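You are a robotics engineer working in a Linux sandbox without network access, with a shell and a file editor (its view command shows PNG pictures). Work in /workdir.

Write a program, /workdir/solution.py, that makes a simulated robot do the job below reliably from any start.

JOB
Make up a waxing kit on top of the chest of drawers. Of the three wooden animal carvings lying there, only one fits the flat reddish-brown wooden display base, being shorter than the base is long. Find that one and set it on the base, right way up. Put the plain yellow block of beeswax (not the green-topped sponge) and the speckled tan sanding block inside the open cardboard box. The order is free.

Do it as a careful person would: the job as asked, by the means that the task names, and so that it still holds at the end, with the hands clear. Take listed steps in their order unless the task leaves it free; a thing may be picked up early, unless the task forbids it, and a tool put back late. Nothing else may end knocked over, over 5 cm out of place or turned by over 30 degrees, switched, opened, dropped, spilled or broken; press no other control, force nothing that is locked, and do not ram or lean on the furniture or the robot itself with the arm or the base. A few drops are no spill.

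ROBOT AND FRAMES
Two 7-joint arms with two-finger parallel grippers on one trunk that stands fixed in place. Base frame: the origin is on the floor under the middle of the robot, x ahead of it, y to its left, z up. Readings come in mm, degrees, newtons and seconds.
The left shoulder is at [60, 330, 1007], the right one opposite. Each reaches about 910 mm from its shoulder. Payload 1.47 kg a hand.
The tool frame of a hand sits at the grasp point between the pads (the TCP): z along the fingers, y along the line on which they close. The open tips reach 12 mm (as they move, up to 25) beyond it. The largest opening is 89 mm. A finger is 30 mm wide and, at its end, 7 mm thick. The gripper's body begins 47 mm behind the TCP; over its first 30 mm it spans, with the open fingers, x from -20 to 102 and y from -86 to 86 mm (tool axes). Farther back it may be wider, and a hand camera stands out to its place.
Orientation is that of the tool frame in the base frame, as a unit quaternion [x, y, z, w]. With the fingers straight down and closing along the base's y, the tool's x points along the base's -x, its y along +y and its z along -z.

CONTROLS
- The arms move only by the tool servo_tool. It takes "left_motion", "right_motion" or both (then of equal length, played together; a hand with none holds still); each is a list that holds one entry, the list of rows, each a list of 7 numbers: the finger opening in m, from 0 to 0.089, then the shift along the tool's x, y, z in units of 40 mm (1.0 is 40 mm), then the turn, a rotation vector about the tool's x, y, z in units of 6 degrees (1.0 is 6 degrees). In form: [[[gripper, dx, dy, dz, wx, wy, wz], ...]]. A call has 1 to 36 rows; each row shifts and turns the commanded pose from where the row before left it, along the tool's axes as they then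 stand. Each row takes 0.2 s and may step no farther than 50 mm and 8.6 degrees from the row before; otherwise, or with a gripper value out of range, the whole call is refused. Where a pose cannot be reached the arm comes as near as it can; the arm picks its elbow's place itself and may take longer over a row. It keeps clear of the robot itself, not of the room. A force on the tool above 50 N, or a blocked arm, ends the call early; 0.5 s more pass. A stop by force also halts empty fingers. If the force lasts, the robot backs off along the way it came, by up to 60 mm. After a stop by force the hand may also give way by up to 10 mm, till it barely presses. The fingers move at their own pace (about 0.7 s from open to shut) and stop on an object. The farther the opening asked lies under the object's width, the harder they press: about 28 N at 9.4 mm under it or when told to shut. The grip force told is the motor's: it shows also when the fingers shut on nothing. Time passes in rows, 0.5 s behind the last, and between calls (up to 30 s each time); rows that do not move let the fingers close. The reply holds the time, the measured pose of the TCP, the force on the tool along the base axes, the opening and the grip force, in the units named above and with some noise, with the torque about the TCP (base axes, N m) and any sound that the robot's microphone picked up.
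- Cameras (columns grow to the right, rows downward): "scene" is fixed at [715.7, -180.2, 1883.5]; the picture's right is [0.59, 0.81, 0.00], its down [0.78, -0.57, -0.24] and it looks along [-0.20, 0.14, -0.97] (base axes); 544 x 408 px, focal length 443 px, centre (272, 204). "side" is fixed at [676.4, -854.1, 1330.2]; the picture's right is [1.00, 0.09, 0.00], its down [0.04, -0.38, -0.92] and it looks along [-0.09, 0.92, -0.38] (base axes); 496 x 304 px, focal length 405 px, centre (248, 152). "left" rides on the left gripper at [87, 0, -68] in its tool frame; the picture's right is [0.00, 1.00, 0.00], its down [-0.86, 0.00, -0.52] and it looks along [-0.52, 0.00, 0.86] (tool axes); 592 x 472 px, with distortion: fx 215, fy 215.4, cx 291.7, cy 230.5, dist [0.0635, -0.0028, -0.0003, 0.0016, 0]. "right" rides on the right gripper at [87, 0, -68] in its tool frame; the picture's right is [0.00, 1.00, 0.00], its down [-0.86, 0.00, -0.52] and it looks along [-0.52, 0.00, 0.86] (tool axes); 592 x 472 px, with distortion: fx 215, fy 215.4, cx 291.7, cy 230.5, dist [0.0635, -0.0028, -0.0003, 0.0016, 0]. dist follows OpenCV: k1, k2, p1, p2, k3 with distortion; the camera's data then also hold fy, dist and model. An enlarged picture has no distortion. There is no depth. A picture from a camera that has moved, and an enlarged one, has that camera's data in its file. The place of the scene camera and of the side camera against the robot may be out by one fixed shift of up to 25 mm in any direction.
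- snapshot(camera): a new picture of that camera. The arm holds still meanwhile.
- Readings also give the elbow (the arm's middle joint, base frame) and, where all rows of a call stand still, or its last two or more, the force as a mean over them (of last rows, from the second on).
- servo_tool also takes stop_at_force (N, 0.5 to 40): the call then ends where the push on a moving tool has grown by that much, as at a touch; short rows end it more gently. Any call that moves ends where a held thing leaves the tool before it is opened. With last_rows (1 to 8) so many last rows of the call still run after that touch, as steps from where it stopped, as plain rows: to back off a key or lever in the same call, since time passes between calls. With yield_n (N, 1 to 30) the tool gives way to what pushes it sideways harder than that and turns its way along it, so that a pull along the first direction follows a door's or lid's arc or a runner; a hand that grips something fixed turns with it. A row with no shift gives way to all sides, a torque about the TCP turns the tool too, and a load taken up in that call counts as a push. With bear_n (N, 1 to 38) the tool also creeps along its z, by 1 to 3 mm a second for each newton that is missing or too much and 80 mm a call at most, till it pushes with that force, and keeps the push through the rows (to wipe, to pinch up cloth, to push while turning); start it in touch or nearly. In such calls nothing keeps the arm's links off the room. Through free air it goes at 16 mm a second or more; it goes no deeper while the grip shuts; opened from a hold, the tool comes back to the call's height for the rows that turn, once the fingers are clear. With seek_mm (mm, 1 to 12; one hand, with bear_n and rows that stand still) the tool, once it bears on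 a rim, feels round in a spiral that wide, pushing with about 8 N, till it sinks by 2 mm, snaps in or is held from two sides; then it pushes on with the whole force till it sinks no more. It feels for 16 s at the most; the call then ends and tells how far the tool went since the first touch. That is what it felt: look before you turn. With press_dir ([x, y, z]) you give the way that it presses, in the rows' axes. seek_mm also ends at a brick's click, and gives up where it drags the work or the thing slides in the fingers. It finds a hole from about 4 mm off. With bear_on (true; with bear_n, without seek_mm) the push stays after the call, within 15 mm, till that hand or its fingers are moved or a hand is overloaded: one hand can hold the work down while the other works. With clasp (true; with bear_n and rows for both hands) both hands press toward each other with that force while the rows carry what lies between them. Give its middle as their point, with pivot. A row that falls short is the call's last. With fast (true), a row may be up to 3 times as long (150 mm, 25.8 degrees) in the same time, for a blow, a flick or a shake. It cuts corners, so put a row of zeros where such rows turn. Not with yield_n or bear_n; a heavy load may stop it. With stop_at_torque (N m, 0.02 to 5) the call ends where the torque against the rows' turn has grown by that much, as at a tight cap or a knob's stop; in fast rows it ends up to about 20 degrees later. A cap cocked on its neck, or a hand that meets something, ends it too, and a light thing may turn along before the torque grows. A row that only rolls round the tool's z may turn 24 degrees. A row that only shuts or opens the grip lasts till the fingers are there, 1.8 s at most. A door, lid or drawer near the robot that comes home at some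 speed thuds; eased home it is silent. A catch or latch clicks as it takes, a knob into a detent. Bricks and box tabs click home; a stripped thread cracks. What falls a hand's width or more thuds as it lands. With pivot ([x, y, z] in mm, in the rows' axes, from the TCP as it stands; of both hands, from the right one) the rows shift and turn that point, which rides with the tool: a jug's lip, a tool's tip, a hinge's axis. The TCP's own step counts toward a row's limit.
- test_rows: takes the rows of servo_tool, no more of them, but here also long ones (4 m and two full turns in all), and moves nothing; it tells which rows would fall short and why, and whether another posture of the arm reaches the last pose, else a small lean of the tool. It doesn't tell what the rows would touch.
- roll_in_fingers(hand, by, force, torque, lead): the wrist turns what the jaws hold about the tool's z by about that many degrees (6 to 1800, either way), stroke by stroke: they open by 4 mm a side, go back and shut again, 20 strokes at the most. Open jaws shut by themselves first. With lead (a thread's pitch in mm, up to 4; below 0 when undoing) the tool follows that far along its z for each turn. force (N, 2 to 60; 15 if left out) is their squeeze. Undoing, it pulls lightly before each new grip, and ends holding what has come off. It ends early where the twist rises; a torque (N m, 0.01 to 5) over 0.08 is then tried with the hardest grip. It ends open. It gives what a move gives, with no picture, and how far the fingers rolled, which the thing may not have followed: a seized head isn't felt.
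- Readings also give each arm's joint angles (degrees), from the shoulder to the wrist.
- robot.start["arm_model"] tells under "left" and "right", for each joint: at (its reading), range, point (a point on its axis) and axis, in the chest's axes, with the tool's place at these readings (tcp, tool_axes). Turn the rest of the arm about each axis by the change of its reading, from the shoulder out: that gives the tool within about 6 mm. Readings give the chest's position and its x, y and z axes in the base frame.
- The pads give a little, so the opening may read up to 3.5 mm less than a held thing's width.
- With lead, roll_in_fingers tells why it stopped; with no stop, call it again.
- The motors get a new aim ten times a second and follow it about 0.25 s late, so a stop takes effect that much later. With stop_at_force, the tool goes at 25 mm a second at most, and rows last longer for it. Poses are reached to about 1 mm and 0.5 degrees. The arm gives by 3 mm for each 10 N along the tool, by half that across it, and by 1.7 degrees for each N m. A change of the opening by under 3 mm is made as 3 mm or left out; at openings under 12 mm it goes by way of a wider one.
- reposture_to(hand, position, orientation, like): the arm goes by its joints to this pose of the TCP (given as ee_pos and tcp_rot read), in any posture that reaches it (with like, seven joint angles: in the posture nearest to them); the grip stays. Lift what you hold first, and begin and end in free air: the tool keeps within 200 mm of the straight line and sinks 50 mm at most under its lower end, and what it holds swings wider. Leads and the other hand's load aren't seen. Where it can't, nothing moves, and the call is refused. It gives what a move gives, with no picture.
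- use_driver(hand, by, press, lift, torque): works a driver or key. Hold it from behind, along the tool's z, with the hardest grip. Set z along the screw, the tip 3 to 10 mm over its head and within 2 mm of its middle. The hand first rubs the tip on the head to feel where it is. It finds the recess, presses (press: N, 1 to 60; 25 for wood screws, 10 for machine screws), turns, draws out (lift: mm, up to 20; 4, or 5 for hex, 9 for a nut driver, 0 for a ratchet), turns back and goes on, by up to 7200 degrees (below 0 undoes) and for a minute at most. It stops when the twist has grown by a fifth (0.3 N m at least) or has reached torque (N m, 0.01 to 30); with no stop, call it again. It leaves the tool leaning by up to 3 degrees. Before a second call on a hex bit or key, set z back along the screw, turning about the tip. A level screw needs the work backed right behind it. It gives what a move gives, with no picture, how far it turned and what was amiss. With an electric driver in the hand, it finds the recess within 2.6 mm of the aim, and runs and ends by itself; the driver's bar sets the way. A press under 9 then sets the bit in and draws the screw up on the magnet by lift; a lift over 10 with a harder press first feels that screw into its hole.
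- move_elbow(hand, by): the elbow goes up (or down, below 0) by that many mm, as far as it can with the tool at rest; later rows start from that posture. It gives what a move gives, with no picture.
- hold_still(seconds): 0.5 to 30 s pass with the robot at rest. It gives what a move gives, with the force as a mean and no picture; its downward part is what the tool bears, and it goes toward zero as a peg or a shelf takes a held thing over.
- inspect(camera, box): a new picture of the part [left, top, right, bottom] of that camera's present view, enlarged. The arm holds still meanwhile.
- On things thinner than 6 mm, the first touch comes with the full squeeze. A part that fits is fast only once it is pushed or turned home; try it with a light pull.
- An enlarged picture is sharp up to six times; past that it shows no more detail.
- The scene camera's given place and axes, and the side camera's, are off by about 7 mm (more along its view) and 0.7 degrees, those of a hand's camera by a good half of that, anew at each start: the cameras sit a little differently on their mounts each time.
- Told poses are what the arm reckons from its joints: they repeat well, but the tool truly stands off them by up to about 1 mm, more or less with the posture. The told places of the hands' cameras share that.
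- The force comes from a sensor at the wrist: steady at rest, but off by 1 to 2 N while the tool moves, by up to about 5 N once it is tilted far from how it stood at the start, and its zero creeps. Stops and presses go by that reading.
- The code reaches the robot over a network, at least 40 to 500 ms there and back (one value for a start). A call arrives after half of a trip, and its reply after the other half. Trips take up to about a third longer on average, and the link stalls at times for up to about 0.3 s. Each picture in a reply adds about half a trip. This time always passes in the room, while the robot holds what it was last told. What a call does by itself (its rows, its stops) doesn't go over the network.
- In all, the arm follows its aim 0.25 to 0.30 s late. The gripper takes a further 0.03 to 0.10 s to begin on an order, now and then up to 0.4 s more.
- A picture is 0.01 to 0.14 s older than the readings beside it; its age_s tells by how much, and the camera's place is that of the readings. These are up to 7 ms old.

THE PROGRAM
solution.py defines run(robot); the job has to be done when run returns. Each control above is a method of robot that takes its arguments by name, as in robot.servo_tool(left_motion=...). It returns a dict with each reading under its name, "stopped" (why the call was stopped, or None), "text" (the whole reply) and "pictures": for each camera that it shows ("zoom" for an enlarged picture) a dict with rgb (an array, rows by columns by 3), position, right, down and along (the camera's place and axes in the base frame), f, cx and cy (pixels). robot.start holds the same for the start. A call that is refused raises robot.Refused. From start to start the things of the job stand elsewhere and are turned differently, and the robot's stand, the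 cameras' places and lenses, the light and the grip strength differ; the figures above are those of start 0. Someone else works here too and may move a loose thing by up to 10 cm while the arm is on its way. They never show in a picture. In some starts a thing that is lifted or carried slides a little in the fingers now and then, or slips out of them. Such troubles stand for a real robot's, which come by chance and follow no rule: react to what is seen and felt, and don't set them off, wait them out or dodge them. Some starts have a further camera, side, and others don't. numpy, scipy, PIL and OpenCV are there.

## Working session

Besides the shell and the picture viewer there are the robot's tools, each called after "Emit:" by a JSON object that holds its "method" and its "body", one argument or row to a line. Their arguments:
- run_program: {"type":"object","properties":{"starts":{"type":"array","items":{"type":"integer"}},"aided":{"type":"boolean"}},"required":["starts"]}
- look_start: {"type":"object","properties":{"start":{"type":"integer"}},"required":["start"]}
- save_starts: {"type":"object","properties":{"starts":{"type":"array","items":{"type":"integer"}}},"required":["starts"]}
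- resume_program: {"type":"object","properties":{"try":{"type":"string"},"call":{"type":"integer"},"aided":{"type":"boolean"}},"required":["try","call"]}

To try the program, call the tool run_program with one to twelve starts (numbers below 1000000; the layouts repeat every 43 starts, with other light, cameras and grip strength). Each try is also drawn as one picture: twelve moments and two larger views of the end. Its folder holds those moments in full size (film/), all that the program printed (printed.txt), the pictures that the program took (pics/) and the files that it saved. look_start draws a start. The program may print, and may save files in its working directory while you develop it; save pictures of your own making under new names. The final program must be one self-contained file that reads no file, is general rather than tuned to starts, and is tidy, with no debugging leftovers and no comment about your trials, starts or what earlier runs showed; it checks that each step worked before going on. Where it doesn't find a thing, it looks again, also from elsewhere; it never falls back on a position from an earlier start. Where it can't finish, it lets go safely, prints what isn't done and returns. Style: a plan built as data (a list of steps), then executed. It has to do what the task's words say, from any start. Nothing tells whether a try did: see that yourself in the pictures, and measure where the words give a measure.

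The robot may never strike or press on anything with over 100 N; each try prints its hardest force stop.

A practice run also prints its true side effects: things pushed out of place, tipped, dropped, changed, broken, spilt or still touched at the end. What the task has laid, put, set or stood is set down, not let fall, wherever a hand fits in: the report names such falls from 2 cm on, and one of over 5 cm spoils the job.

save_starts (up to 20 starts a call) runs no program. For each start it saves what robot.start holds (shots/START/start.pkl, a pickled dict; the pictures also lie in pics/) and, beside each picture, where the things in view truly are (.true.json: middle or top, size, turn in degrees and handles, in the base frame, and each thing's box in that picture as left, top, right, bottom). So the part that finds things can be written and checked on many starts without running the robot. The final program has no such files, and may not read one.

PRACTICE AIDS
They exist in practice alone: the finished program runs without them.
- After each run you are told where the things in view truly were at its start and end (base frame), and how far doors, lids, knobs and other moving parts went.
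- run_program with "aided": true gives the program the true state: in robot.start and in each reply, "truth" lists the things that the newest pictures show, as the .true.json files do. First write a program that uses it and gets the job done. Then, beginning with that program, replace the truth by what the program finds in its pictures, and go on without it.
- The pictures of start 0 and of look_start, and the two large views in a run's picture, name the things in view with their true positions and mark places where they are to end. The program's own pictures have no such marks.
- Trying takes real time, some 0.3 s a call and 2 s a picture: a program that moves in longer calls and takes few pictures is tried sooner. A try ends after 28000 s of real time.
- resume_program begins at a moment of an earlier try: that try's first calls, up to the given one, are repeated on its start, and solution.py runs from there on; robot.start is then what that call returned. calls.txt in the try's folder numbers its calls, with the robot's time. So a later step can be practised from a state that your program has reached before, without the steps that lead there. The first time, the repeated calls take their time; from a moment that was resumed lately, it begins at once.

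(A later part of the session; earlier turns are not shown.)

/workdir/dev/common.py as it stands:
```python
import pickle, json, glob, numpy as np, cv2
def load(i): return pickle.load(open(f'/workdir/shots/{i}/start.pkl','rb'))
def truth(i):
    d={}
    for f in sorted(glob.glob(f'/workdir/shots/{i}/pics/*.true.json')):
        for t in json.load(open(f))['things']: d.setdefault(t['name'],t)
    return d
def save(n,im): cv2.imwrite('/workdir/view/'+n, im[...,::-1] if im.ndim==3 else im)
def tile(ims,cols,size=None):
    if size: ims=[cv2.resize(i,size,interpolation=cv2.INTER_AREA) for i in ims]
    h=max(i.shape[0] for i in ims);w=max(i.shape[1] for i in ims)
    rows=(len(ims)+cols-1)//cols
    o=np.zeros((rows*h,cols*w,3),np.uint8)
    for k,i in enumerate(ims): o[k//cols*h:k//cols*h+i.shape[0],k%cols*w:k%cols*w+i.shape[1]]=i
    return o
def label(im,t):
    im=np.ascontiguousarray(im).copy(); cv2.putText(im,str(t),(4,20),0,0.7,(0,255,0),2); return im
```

View /workdir/view/g.png

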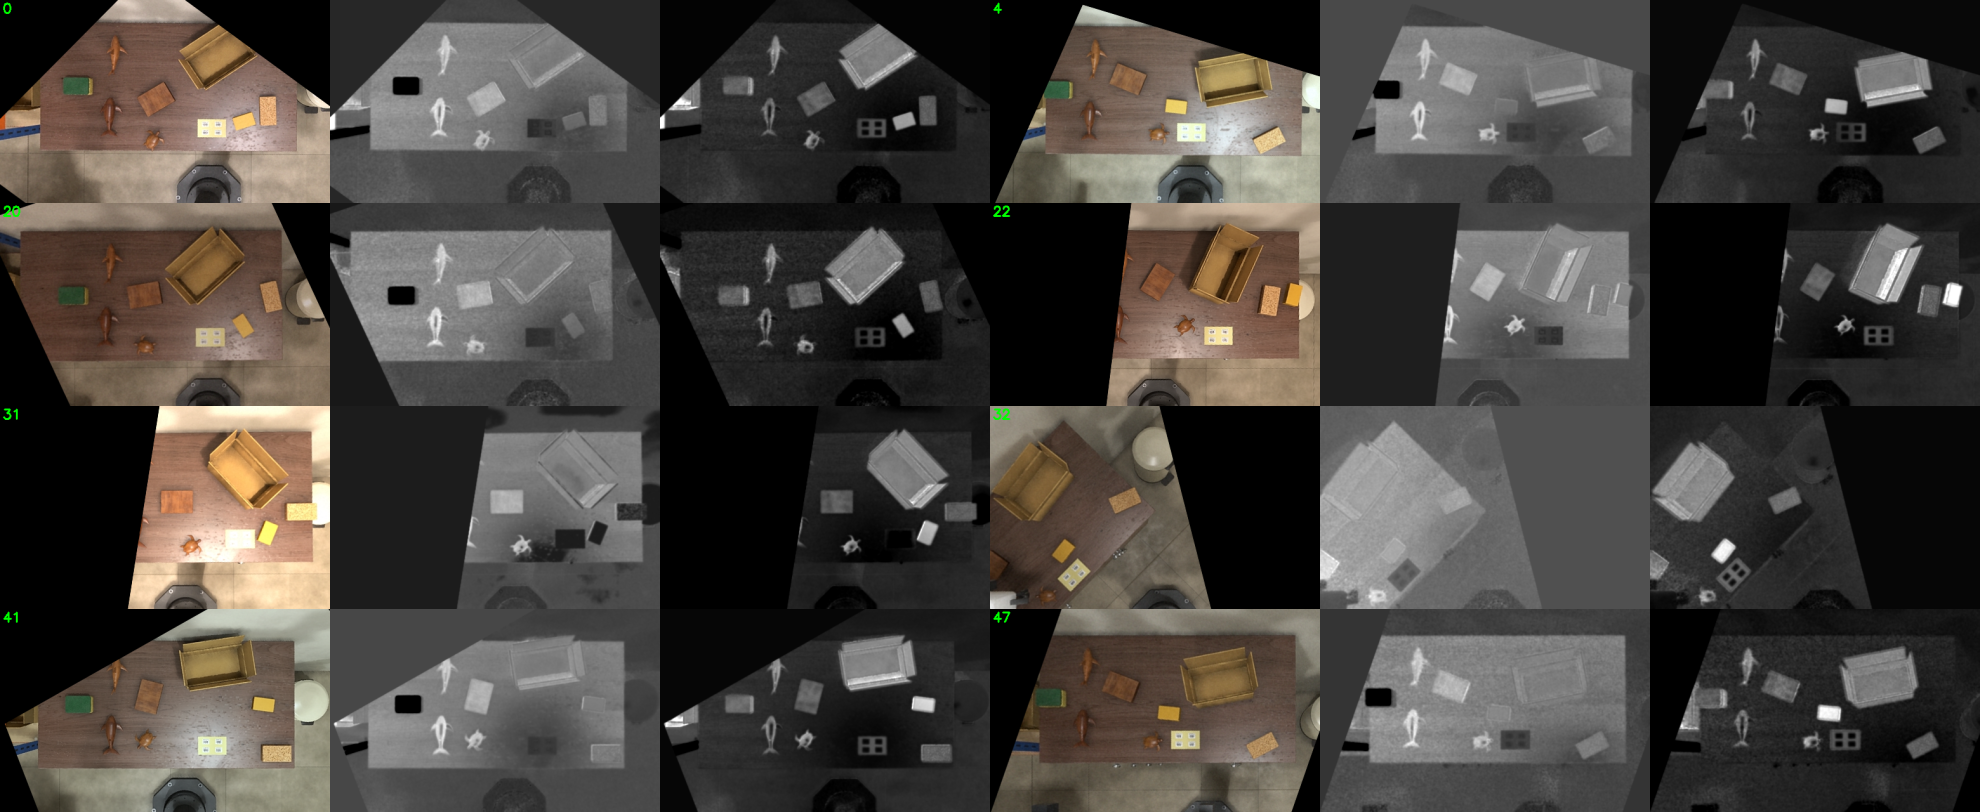

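```bash
cd /workdir/dev; cat > f2.py <<'E'
from common import *
from scipy.spatial.transform import Rotation as Rot
from scipy.ndimage import map_coordinates
MOUNT=np.array([86.8,0,-68.]); a=np.radians(31.13)
AX=np.array([[0,1,0],[-np.cos(a),0,-np.sin(a)],[-np.sin(a),0,np.cos(a)]])
def undist(p):
    K=np.array([[p['f'],0,p['cx']],[0,p['fy'],p['cy']],[0,0,1]]); K2=K.copy();K2[1,1]=p['f']
    return cv2.undistort(p['rgb'],K,np.array(p['dist']),None,K2)
def proj(P,m):
    d=(P-MOUNT-m[:3])@(AX@Rot.from_rotvec(np.radians(m[3:])).as_matrix().T).T
    return d[...,:2]/d[...,2:]*215+[291.7,230.5]
# segments for the +y finger; y measured from the pad face; outside is to the right in the picture direction
SEG=np.array([[[-9,0,11.5],[9,0,11.5]],[[-14,0,-19],[-14,0,6]],[[14,2.6,11],[14,5.6,11]],[[15.5,6.5,7],[15.5,6.5,-2]],[[7,14,-5],[7,14,-19]],[[13,21,-35],[7,33,-52]]],float)
N=[8,8,4,5,7,8]
def pts(w,off):
    P=[];Q=[];S=[];I=[]
    for k,(s,n) in enumerate(zip(SEG,N)):
        s=s+off[k]
        for sg in(1,-1):
            e=(s+[0,w/2,0])*[1,sg,1]; t=np.linspace(0,1,n)[:,None]
            P+=list(e[0]+t*(e[1]-e[0])); Q+=[e[1]-e[0]]*n; S+=[sg]*n; I+=[k]*n
    return map(np.array,(P,Q,S,I))
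def cal(p,w,off,use=6):
    g=np.log(cv2.GaussianBlur(undist(p).astype(np.float32).max(2),(0,0),.6)+10)
    lin=np.exp(g)
    P,Q,S,I=pts(w,off); k=I<use;P,Q,S,I=P[k],Q[k],S[k],I[k]
    def nrm(m):
        u=proj(P,m);t=proj(P+Q*.01,m)-u;t/=np.linalg.norm(t,axis=1)[:,None]; return u,np.stack([t[:,1],-t[:,0]],1)*S[:,None]
    samp=lambda im,u: map_coordinates(im,[u[...,1],u[...,0]],order=1,mode='nearest')
    u,n=nrm(np.zeros(6))
    G=np.stack(np.meshgrid(*[np.arange(-10,10.1,1.25)]*3),-1).reshape(-1,3)
    U=proj(P[None]-G[:,None],np.zeros(6))
    sc=np.clip(samp(g,U+2.5*n)-samp(g,U-2.5*n),-.7,.7).mean(1)
    m=np.r_[G[sc.argmax()],0,0,0]; sig=np.array([3,3,3,.25,.25,.25])
    for reach in(5,3,2,2):
        u,n=nrm(m); t=np.arange(-reach,reach+.01,.25)
        U=u[:,None]+t[None,:,None]*n[:,None]; d=samp(lin,U+.7*n[:,None])-samp(lin,U-.7*n[:,None])
        wgt=np.clip(d-.6*d.max(1,keepdims=True),0,None)+1e-9; r=(wgt*t).sum(1)/wgt.sum(1); ok=d.max(1)>6
        J=np.stack([((proj(P,m+e*.01)-u)*n).sum(1)/.01 for e in np.eye(6)],1); dm=np.zeros(6)
        for _ in range(5):
            W=ok/(1+((r-J@dm)/.5)**2)/.6**2
            dm=np.linalg.solve(J.T@(J*W[:,None])+np.diag(sig**-2.),J.T@(W*r)-m/sig**2)
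        m=m+dm; r=r-J@dm
    return m,r,I,sc.max(),proj(P,m),n
if __name__=='__main__':
    data=[(s['pictures'][c],s[c+'_grip_width']) for s in map(load,range(60)) for c in('left','right')]
    off=np.zeros((6,3)); dirs=np.array([[0,0,1],[-1,0,0],[0,0,1],[0,1,0],[0,1,0],[0,1,0]],float)
    res=[cal(p,w,off,5) for p,w in data]
    M=np.array([r[0] for r in res]); print(M.mean(0),M.std(0)); R=np.array([r[1] for r in res]); I=res[0][2]
    for k in range(5): print(k,np.round(np.median(R[:,I==k],0),2))
    print(np.round(sorted(r[3] for r in res)[:10],2))
    ims=[]
    for j in(0,8,41,64):
        im=cv2.resize((255*(undist(data[j][0])[250:472,0:300]/255.)**.5).astype(np.uint8),None,fx=3,fy=3,interpolation=cv2.INTER_CUBIC)
        P,Q,S,I=pts(88.8,off); 
        for (u,v) in proj(P,res[j][0]): cv2.circle(im,(int((u+.5)*3),int((v+.5-250)*3)),1,(255,0,0),-1)
        for (u,v) in res[j][4]+res[j][5]*4: cv2.circle(im,(int((u+.5)*3),int((v+.5-250)*3)),1,(0,0,255),-1)
        ims.append(im)
    save('g.png',tile(ims,2))
E
python3 f2.py
```

```text
[-1.06164248  0.03422022  1.17565441 -0.04119506 -0.10573304  0.01825228] [3.25221317 2.57919245 4.03902651 0.15001707 0.04943755 0.12084343]
0 [-0.18 -0.16 -0.16 -0.17 -0.16 -0.15 -0.15 -0.17 -0.27 -0.27 -0.21 -0.23
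 -0.21 -0.2  -0.2  -0.16]
1 [1.28 1.27 1.27 1.23 1.23 1.16 1.16 1.12 1.16 1.13 1.08 1.03 1.02 0.97
 0.94 0.9 ]
2 [0.32 0.32 0.4  0.42 0.48 0.5  0.56 0.58]
3 [0.14 0.19 0.18 0.2  0.21 0.16 0.18 0.17 0.18 0.21]
4 [-0.2  -0.19 -0.16 -0.11 -0.09 -0.06 -0.03 -0.19 -0.18 -0.14 -0.13 -0.1
 -0.07 -0.04]
[0.41 0.55 0.58 0.6  0.6  0.6  0.6  0.61 0.61 0.61]
```

View /workdir/view/g.png

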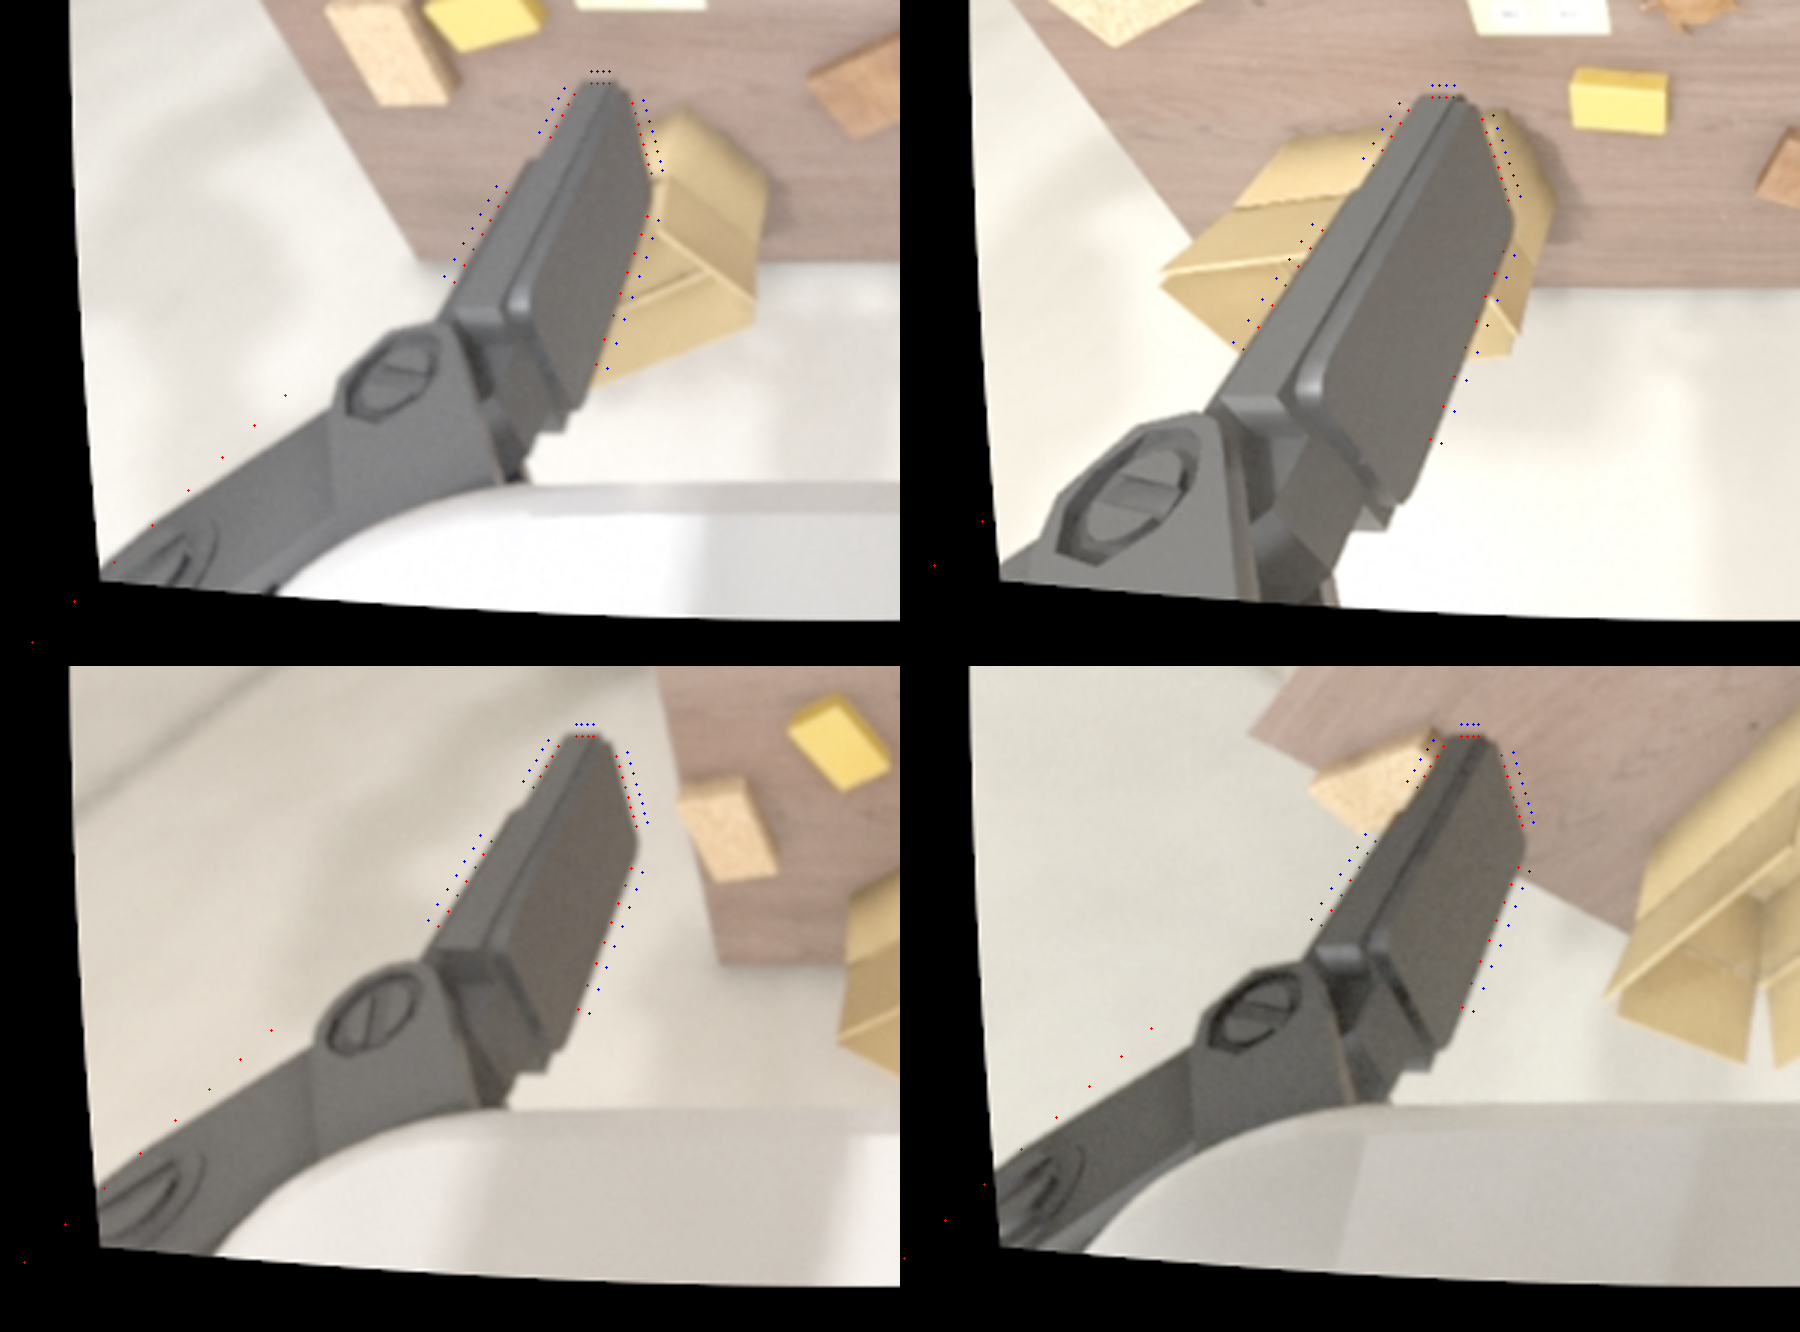

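```bash
cd /workdir/dev; sed -i 's/np.arange(-10,10.1,1.25)\]\*3/np.arange(-15,15.1,1.5)]*3/; s/for reach in(5,3,2,2)/for reach in(6,4,3,2,2)/; s/sig=np.array(\[3,3,3,.25,.25,.25\])/sig=np.array([4,4,4,.25,.25,.25])/' f2.py; cat > f3.py <<'E'
from f2 import *
import f2
data=[(s['pictures'][c],s[c+'_grip_width']) for s in map(load,range(60)) for c in('left','right')]
dirs=np.array([[0,0,1],[-1,0,0],[0,0,1],[0,1,0],[0,1,0],[0,1,0]],float)
f2.SEG[1,:,0]=-15.5; off=np.zeros((6,3))
for it in range(4):
    res=[cal(p,w,off,5) for p,w in data]
    M=np.array([r[0] for r in res]); print(np.round(M.mean(0),2),np.round(M.std(0),2),np.abs(M).max(0).round(1)); R=np.array([r[1] for r in res]); I=res[0][2]
    print([round(np.median(R[:,I==k]),2) for k in range(5)],'rms',np.median(np.sqrt((R**2).mean(1))).round(2),np.sort(np.median(abs(R),1))[-5:].round(2), np.sort([r[3] for r in res])[:3])
    m0=M.mean(0); P,Q,S,II=pts(88.8,off); P,S=P[II<5],S[II<5]; n=res[0][5]
    want=np.median(R,0)+((proj(P,m0)-proj(P,0*m0))*n).sum(1)
    for k in range(5):
        d=dirs[k]*np.stack([S*0+1,S,S*0+1],1); J=((proj(P+d*.01,0*m0)-proj(P,0*m0))*n).sum(1)/.01
        off[k]+=dirs[k]*(J*want)[I==k].sum()/(J*J)[I==k].sum()
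    print((f2.SEG+off[:,None])[:5].round(2).tolist())
print(M[0::2].mean(0).round(2),M[1::2].mean(0).round(2))
E
python3 f3.py
```

```text
[-1.18  0.    1.18 -0.04 -0.1  -0.01] [3.24 2.61 4.06 0.16 0.04 0.13] [10.9  5.4 12.7  0.5  0.2  0.4]
[np.float64(-0.18), np.float64(-0.07), np.float64(0.35), np.float64(0.04), np.float64(-0.28)] rms 0.25 [0.27 0.27 0.28 0.28 0.29] [0.55327916 0.5560706  0.557371  ]
[[[-9.0, 0.0, 10.28], [9.0, 0.0, 10.28]], [[-14.1, 0.0, -19.0], [-14.1, 0.0, 6.0]], [[14.0, 2.6, 11.6], [14.0, 5.6, 11.6]], [[15.5, 7.46, 7.0], [15.5, 7.46, -2.0]], [[7.0, 14.82, -5.0], [7.0, 14.82, -19.0]]]
[ 0.01  0.01 -0.01 -0.03  0.   -0.01] [3.29 2.65 4.06 0.16 0.05 0.14] [ 9.9  5.5 11.6  0.5  0.2  0.4]
[np.float64(0.0), np.float64(0.02), np.float64(-0.01), np.float64(0.03), np.float64(-0.02)] rms 0.16 [0.16 0.17 0.18 0.19 0.2 ] [0.5490686 0.5507716 0.5566344]
[[[-9.0, 0.0, 10.29], [9.0, 0.0, 10.29]], [[-14.15, 0.0, -19.0], [-14.15, 0.0, 6.0]], [[14.0, 2.6, 11.59], [14.0, 5.6, 11.59]], [[15.5, 7.46, 7.0], [15.5, 7.46, -2.0]], [[7.0, 14.81, -5.0], [7.0, 14.81, -19.0]]]
[-0.01  0.01 -0.01 -0.03  0.01 -0.01] [3.29 2.65 4.06 0.16 0.05 0.14] [ 9.9  5.5 11.5  0.5  0.2  0.4]
[np.float64(-0.0), np.float64(-0.0), np.float64(-0.0), np.float64(-0.0), np.float64(-0.02)] rms 0.16 [0.17 0.17 0.18 0.2  0.2 ] [0.5490973  0.55190724 0.55487686]
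[[[-9.0, 0.0, 10.29], [9.0, 0.0, 10.29]], [[-14.15, 0.0, -19.0], [-14.15, 0.0, 6.0]], [[14.0, 2.6, 11.59], [14.0, 5.6, 11.59]], [[15.5, 7.47, 7.0], [15.5, 7.47, -2.0]], [[7.0, 14.81, -5.0], [7.0, 14.81, -19.0]]]
[-0.01  0.01 -0.02 -0.03  0.01 -0.01] [3.29 2.65 4.06 0.16 0.05 0.14] [ 9.9  5.5 11.5  0.5  0.2  0.4]
[np.float64(-0.0), np.float64(-0.0), np.float64(-0.0), np.float64(-0.0), np.float64(-0.02)] rms 0.15 [0.17 0.17 0.18 0.2  0.2 ] [0.5490943 0.5519465 0.5548891]
[[[-9.0, 0.0, 10.29], [9.0, 0.0, 10.29]], [[-14.15, 0.0, -19.0], [-14.15, 0.0, 6.0]], [[14.0, 2.6, 11.59], [14.0, 5.6, 11.59]], [[15.5, 7.47, 7.0], [15.5, 7.47, -2.0]], [[7.0, 14.81, -5.0], [7.0, 14.81, -19.0]]]
[-0.6   0.02 -0.01 -0.07  0.02  0.02] [ 0.58  0.   -0.02 -0.    0.   -0.03]
```

```bash
cd /workdir; ls -la . dev runs view | head -120; cat dev/common.py dev/lib0.py dev/kin0.py
```

```text
.:
total 40
drwxr-xr-x  8 agent agent 4096 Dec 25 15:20 .
drwxr-xr-x 22 root  root  4096 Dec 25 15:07 ..
drwxr-xr-x  2 agent agent 4096 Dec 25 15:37 dev
drwxr-xr-x  2 agent agent 4096 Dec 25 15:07 pics
drwxr-xr-x  6 agent agent 4096 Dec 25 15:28 runs
drwxr-xr-x 62 agent agent 4096 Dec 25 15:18 shots
-rw-r--r--  1 agent agent 5197 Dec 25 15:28 solution.py
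drwxr-xr-x  3 agent agent 4096 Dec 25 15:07 start0
drwxr-xr-x  2 agent agent 4096 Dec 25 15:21 view

dev:
total 56
drwxr-xr-x 2 agent agent 4096 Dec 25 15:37 .
drwxr-xr-x 8 agent agent 4096 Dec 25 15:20 ..
-rw-r--r-- 1 agent agent  869 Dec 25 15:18 a.py
-rw-r--r-- 1 agent agent 1107 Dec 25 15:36 c.py
-rw-r--r-- 1 agent agent  862 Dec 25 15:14 common.py
-rw-r--r-- 1 agent agent 1178 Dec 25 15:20 e1.py
-rw-r--r-- 1 agent agent 1197 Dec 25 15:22 e2.py
-rw-r--r-- 1 agent agent 1660 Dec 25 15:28 e3.py
-rw-r--r-- 1 agent agent 1162 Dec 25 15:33 f.py
-rw-r--r-- 1 agent agent 3409 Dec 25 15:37 f2.py
-rw-r--r-- 1 agent agent 1078 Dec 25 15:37 f3.py
-rw-r--r-- 1 agent agent  724 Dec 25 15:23 g.py
-rw-r--r-- 1 agent agent 1659 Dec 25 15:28 kin0.py
-rw-r--r-- 1 agent agent 1878 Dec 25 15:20 lib0.py

runs:
total 24
drwxr-xr-x 6 agent agent 4096 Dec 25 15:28 .
drwxr-xr-x 8 agent agent 4096 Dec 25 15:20 ..
drwxr-xr-x 4 agent agent 4096 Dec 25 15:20 004_start0
drwxr-xr-x 4 agent agent 4096 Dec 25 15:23 005_start0
drwxr-xr-x 4 agent agent 4096 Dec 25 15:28 006_start0
drwxr-xr-x 4 agent agent 4096 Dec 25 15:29 007_start0

view:
total 18344
drwxr-xr-x 2 agent agent    4096 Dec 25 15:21 .
drwxr-xr-x 8 agent agent    4096 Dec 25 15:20 ..
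-rw-r--r-- 1 agent agent 1568610 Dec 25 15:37 g.png
-rw-r--r-- 1 agent agent 4365128 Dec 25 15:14 scene0.png
-rw-r--r-- 1 agent agent 4299305 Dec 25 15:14 scene12.png
-rw-r--r-- 1 agent agent 4328108 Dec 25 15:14 scene24.png
-rw-r--r-- 1 agent agent 4210580 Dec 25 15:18 scene36.png
import pickle, json, glob, numpy as np, cv2
def load(i): return pickle.load(open(f'/workdir/shots/{i}/start.pkl','rb'))
def truth(i):
    d={}
    for f in sorted(glob.glob(f'/workdir/shots/{i}/pics/*.true.json')):
        for t in json.load(open(f))['things']: d.setdefault(t['name'],t)
    return d
def save(n,im): cv2.imwrite('/workdir/view/'+n, im[...,::-1] if im.ndim==3 else im)
def tile(ims,cols,size=None):
    if size: ims=[cv2.resize(i,size,interpolation=cv2.INTER_AREA) for i in ims]
    h=max(i.shape[0] for i in ims);w=max(i.shape[1] for i in ims)
    rows=(len(ims)+cols-1)//cols
    o=np.zeros((rows*h,cols*w,3),np.uint8)
    for k,i in enumerate(ims): o[k//cols*h:k//cols*h+i.shape[0],k%cols*w:k%cols*w+i.shape[1]]=i
    return o
def label(im,t):
    im=np.ascontiguousarray(im).copy(); cv2.putText(im,str(t),(4,20),0,0.7,(0,255,0),2); return im
import numpy as np, cv2, time, os
from scipy.spatial.transform import Rotation as Rot
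def tool(yaw=0., tilt=0.):
    """camera side (tool x) points to azimuth yaw; tilt>0 raises the camera side"""
    return (Rot.from_euler('z',yaw+180,degrees=True)*Rot.from_quat([0,1,0,0])*Rot.from_euler('y',tilt,degrees=True)).as_matrix()
class H:
    def __init__(s,robot): s.r=robot; s.last=robot.start; s.g={'left':88.,'right':88.}
    def pose(s,h): return np.array(s.last[h+'_ee_pos'],float), Rot.from_quat(s.last[h+'_tcp_rot']).as_matrix()
    def rows(s,h,way,step=40,turn=7):
        p,R=s.pose(h); rows=[]
        for q,Q in way:
            q=np.array(q,float); rv=Rot.from_matrix(R.T@Q).as_rotvec()
            n=int(max(1,np.ceil(np.linalg.norm(q-p)/step),np.ceil(np.degrees(np.linalg.norm(rv))/turn)))
            d=(q-p)/n
            for i in range(n):
                rows.append([s.g[h]/1000,*(R.T@d/40),*(np.degrees(rv)/n/6)]); R=R@Rot.from_rotvec(rv/n).as_matrix()
            p=q
        return [[float(v) for v in r] for r in rows]
    def go(s,h,p,R,step=40,**k):
        rows=s.rows(h,[(p,R)],step)
        for i in range(0,len(rows),36):
            s.last=s.r.servo_tool(**{h+'_motion':[rows[i:i+36]]},**k)
            if s.last['stopped']: break
        q,Q=s.pose(h)
        print('go',h,np.round(p),'err',np.round(q-p,1),round(np.degrees(Rot.from_matrix(R.T@Q).magnitude()),1),s.last['stopped'],s.last[h+'_force'],s.last[h+'_joint angles'],'t',s.last['time_s'],list(s.last.get('pictures',{})))
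        return s.last
    def grip(s,h,w):
        s.g[h]=w; s.last=s.r.servo_tool(**{h+'_motion':[[[w/1000,0,0,0,0,0,0]]]}); print('grip',w,s.last[h+'_grip_width'],s.last[h+'_grip_force']); return s.last
def project(c,P):
    d=np.asarray(P,float)-c['position']; z=d@c['along']
    return np.stack([c['cx']+c['f']*(d@c['right'])/z, c['cy']+c['f']*(d@c['down'])/z],-1)
class Kin:
    def __init__(s,start,h):
        m=start['arm_model'][h]; s.c=np.array(start['chest position']); 
        s.at=np.array(m['at']); s.pt=np.array(m['point'])+s.c; s.ax=np.array(m['axis']); s.ax/=np.linalg.norm(s.ax,axis=1)[:,None]
        s.tcp=np.array(m['tcp'])+s.c; s.R=Rot.from_matrix(np.array(m['tool_axes']).T).as_matrix(); s.rng=np.array(m['range']); s.sg=s.ax[0,2]
    def fk(s,q):
        Rs=Rot.from_rotvec(s.ax*np.radians(q-s.at)[:,None]).as_matrix()
        R=np.eye(3);t=np.zeros(3);P=[];A=[]
        for i in range(7):
            P.append(R@s.pt[i]+t);A.append(R@s.ax[i]); t=t+R@(s.pt[i]-Rs[i]@s.pt[i]); R=R@Rs[i]
        return R@s.tcp+t,R@s.R,np.array(P),np.array(A)
    def ik(s,p,R):
        d=p-200*R[:,2]-s.pt[0]; az=np.degrees(np.arctan2(d[1],d[0]))
        rel=(np.degrees(np.arctan2(R[1,0],R[0,0]))-az+180)%360-180
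        q0=np.array([s.sg*az,30,0,80,0,60,-s.sg*rel]); q=q0.copy()
        for it in range(80):
            x,Q,P,A=s.fk(q); e=np.r_[p-x,200*Rot.from_matrix(R@Q.T).as_rotvec()]
            J=np.r_[np.cross(A,x-P).T,200*A.T]; Ji=J.T@np.linalg.inv(J@J.T+np.eye(6)*50)
            b=np.radians(q0-q)*[0,0,.3,0,.1,0,0]*(it<60)
            dq=np.degrees(Ji@e+b-Ji@J@b); q=np.clip(q+dq*min(1,15/max(abs(dq).max(),1e-9)),s.rng[:,0]+3,s.rng[:,1]-3)
        return q,np.linalg.norm(e)
def repo(h,hand,p,R):
    p=np.array(p,float);q,e=Kin(h.r.start,hand).ik(p,R)
    h.last=h.r.reposture_to(hand=hand,position=p.tolist(),orientation=Rot.from_matrix(R).as_quat().tolist(),like=q.tolist())
    print('repo',np.round(q),round(e,1),h.last[hand+'_joint angles'],h.last[hand+'_ee_pos'],h.last['time_s'],h.last['stopped'])
```

```bash
cd /workdir; cat dev/f2.py; cat dev/e3.py; python3 -c "
import json
print(json.dumps(json.load(open('shots/0/pics/000_scene.true.json')),indent=None)[:5000])
"
```

```text
from common import *
from scipy.spatial.transform import Rotation as Rot
from scipy.ndimage import map_coordinates
MOUNT=np.array([86.8,0,-68.]); a=np.radians(31.13)
AX=np.array([[0,1,0],[-np.cos(a),0,-np.sin(a)],[-np.sin(a),0,np.cos(a)]])
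def undist(p):
    K=np.array([[p['f'],0,p['cx']],[0,p['fy'],p['cy']],[0,0,1]]); K2=K.copy();K2[1,1]=p['f']
    return cv2.undistort(p['rgb'],K,np.array(p['dist']),None,K2)
def proj(P,m):
    d=(P-MOUNT-m[:3])@(AX@Rot.from_rotvec(np.radians(m[3:])).as_matrix().T).T
    return d[...,:2]/d[...,2:]*215+[291.7,230.5]
# segments for the +y finger; y measured from the pad face; outside is to the right in the picture direction
SEG=np.array([[[-9,0,11.5],[9,0,11.5]],[[-14,0,-19],[-14,0,6]],[[14,2.6,11],[14,5.6,11]],[[15.5,6.5,7],[15.5,6.5,-2]],[[7,14,-5],[7,14,-19]],[[13,21,-35],[7,33,-52]]],float)
N=[8,8,4,5,7,8]
def pts(w,off):
    P=[];Q=[];S=[];I=[]
    for k,(s,n) in enumerate(zip(SEG,N)):
        s=s+off[k]
        for sg in(1,-1):
            e=(s+[0,w/2,0])*[1,sg,1]; t=np.linspace(0,1,n)[:,None]
            P+=list(e[0]+t*(e[1]-e[0])); Q+=[e[1]-e[0]]*n; S+=[sg]*n; I+=[k]*n
    return map(np.array,(P,Q,S,I))
def cal(p,w,off,use=6):
    g=np.log(cv2.GaussianBlur(undist(p).astype(np.float32).max(2),(0,0),.6)+10)
    lin=np.exp(g)
    P,Q,S,I=pts(w,off); k=I<use;P,Q,S,I=P[k],Q[k],S[k],I[k]
    def nrm(m):
        u=proj(P,m);t=proj(P+Q*.01,m)-u;t/=np.linalg.norm(t,axis=1)[:,None]; return u,np.stack([t[:,1],-t[:,0]],1)*S[:,None]
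    samp=lambda im,u: map_coordinates(im,[u[...,1],u[...,0]],order=1,mode='nearest')
    u,n=nrm(np.zeros(6))
    G=np.stack(np.meshgrid(*[np.arange(-15,15.1,1.5)]*3),-1).reshape(-1,3)
    U=proj(P[None]-G[:,None],np.zeros(6))
    sc=np.clip(samp(g,U+2.5*n)-samp(g,U-2.5*n),-.7,.7).mean(1)
    m=np.r_[G[sc.argmax()],0,0,0]; sig=np.array([4,4,4,.25,.25,.25])
    for reach in(6,4,3,2,2):
        u,n=nrm(m); t=np.arange(-reach,reach+.01,.25)
        U=u[:,None]+t[None,:,None]*n[:,None]; d=samp(lin,U+.7*n[:,None])-samp(lin,U-.7*n[:,None])
        wgt=np.clip(d-.6*d.max(1,keepdims=True),0,None)+1e-9; r=(wgt*t).sum(1)/wgt.sum(1); ok=d.max(1)>6
        J=np.stack([((proj(P,m+e*.01)-u)*n).sum(1)/.01 for e in np.eye(6)],1); dm=np.zeros(6)
        for _ in range(5):
            W=ok/(1+((r-J@dm)/.5)**2)/.6**2
            dm=np.linalg.solve(J.T@(J*W[:,None])+np.diag(sig**-2.),J.T@(W*r)-m/sig**2)
        m=m+dm; r=r-J@dm
    return m,r,I,sc.max(),proj(P,m),n
if __name__=='__main__':
    data=[(s['pictures'][c],s[c+'_grip_width']) for s in map(load,range(60)) for c in('left','right')]
    off=np.zeros((6,3)); dirs=np.array([[0,0,1],[-1,0,0],[0,0,1],[0,1,0],[0,1,0],[0,1,0]],float)
    res=[cal(p,w,off,5) for p,w in data]
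    M=np.array([r[0] for r in res]); print(M.mean(0),M.std(0)); R=np.array([r[1] for r in res]); I=res[0][2]
    for k in range(5): print(k,np.round(np.median(R[:,I==k],0),2))
    print(np.round(sorted(r[3] for r in res)[:10],2))
    ims=[]
    for j in(0,8,41,64):
        im=cv2.resize((255*(undist(data[j][0])[250:472,0:300]/255.)**.5).astype(np.uint8),None,fx=3,fy=3,interpolation=cv2.INTER_CUBIC)
        P,Q,S,I=pts(88.8,off); 
        for (u,v) in proj(P,res[j][0]): cv2.circle(im,(int((u+.5)*3),int((v+.5-250)*3)),1,(255,0,0),-1)
        for (u,v) in res[j][4]+res[j][5]*4: cv2.circle(im,(int((u+.5)*3),int((v+.5-250)*3)),1,(0,0,255),-1)
        ims.append(im)
    save('g.png',tile(ims,2))
import pickle
def run(robot):
    h=H(robot); out=[]
    def pic(hand,P=None,w=100):
        r=robot.snapshot(camera=hand); c=r['pictures'][hand]; out.append((hand,h.last[hand+'_ee_pos'],h.last[hand+'_tcp_rot'],c))
        if P is not None:
            u,v=project(c,P); r=robot.inspect(camera=hand,box=[int(u-w),int(v-w*.8),int(u+w),int(v+w*.8)]); out.append((hand,h.last[hand+'_ee_pos'],h.last[hand+'_tcp_rot'],r['pictures']['zoom']))
    repo(h,'left',[500,150,1000],tool(-10,31)); pic('left',[541,139,872],60)
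    repo(h,'left',[400,450,1200],tool(0,0))
    repo(h,'right',[740,-150,1100],tool(15,40)); pic('right',[854,-121,930],130)
    # pinch the second short flap
    u=np.array([np.cos(np.radians(124)),np.sin(np.radians(124)),0]); v=np.array([u[1],-u[0],0]); c=np.array([854,-121,0.]); Z=np.array([0,0,1.])
    up=Z*np.cos(np.radians(12))+u*np.sin(np.radians(12)); a=np.radians(42)
    z=-up*np.cos(a)+v*np.sin(a); x=up*np.sin(a)+v*np.cos(a); R=np.stack([x,np.cross(z,x),z],1)
    g=c+u*110+Z*937+up*52-v*12
    h.g['right']=30
    h.go('right',g+up*70,R); pic('right')
    h.go('right',g,R,stop_at_force=8); pic('right')
    h.grip('right',0); print(robot.hold_still(seconds=1)['right_force'])
    h.go('right',g+[-30,0,0],R,step=10)
    h.go('right',g+[-60,0,0],R,step=10)
    Q=Rot.from_euler('z',-25,degrees=True).as_matrix(); c2=c+[-70,0,0]
    h.go('right',c2+Q@(g-c),Q@R,step=10); pic('right')
    h.grip('right',25)
    h.go('right',c2+Q@(g-c+up*80),Q@R)
    repo(h,'right',[760,-130,1080],tool(9,31)); pic('right',[784,-121,930],150)
    repo(h,'right',[720,-170,1080],tool(70,25)); pic('right')
    pickle.dump(out,open('views.pkl','wb'))
{"time_s": 0.0, "things": [{"name": "wooden turtle carving", "centre": [541.0, 139.0, 872.0], "size": [86.0, 89.0, 24.0], "yaw": -35.0, "tilt": 1, "foot_top_z": [860.0, 884.0], "box": [322, 160, 358, 193]}, {"name": "sanded display base", "centre": [700.0, 126.0, 870.0], "size": [85.0, 120.0, 20.0], "yaw": 31.0, "tilt": 0, "foot_top_z": [860.0, 880.0], "box": [352, 201, 406, 263]}, {"name": "beeswax block", "centre": [618.0, -212.0, 872.0], "size": [80.0, 50.0, 25.0], "yaw": -72.0, "tilt": 0, "foot_top_z": [860.0, 885.0], "box": [218, 269, 257, 311]}, {"name": "small mailer box", "top": [854.0, -121.0, 863.0], "size": [210.0, 120.0], "yaw": 124.0},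 {"name": "sanding block", "centre": [658.0, -303.0, 875.0], "size": [110.0, 62.0, 30.0], "yaw": 2.0, "tilt": 0, "foot_top_z": [860.0, 890.0], "box": [187, 301, 240, 360]}, {"name": "dolphin price label", "centre": [572.0, -112.0, 861.0], "size": [26.0, 20.0, 0.0], "yaw": -90.0, "tilt": 0, "foot_top_z": [861.0, 862.0], "box": [256, 241, 269, 255]}, {"name": "turtle price label", "centre": [572.0, -62.0, 861.0], "size": [26.0, 20.0, 0.0], "yaw": -90.0, "tilt": 0, "foot_top_z": [861.0, 862.0], "box": [273, 229, 287, 242]}, {"name": "pasteboard of price labels", "centre": [588.0, -87.0, 861.0], "size": [70.0, 110.0, 1.0], "yaw": 0.0, "tilt": 0, "foot_top_z": [860.0, 861.0], "box": [247, 222, 303, 274]}, {"name": "shark price label", "centre": [604.0, -112.0, 861.0], "size": [26.0, 20.0, 0.0], "yaw": -90.0, "tilt": 0, "foot_top_z": [861.0, 862.0], "box": [264, 252, 278, 266]}, {"name": "whale price label", "centre": [604.0, -62.0, 861.0], "size": [26.0, 20.0, 0.0], "yaw": -90.0, "tilt": 0, "foot_top_z": [861.0, 862.0], "box": [281, 240, 295, 253]}]}
```

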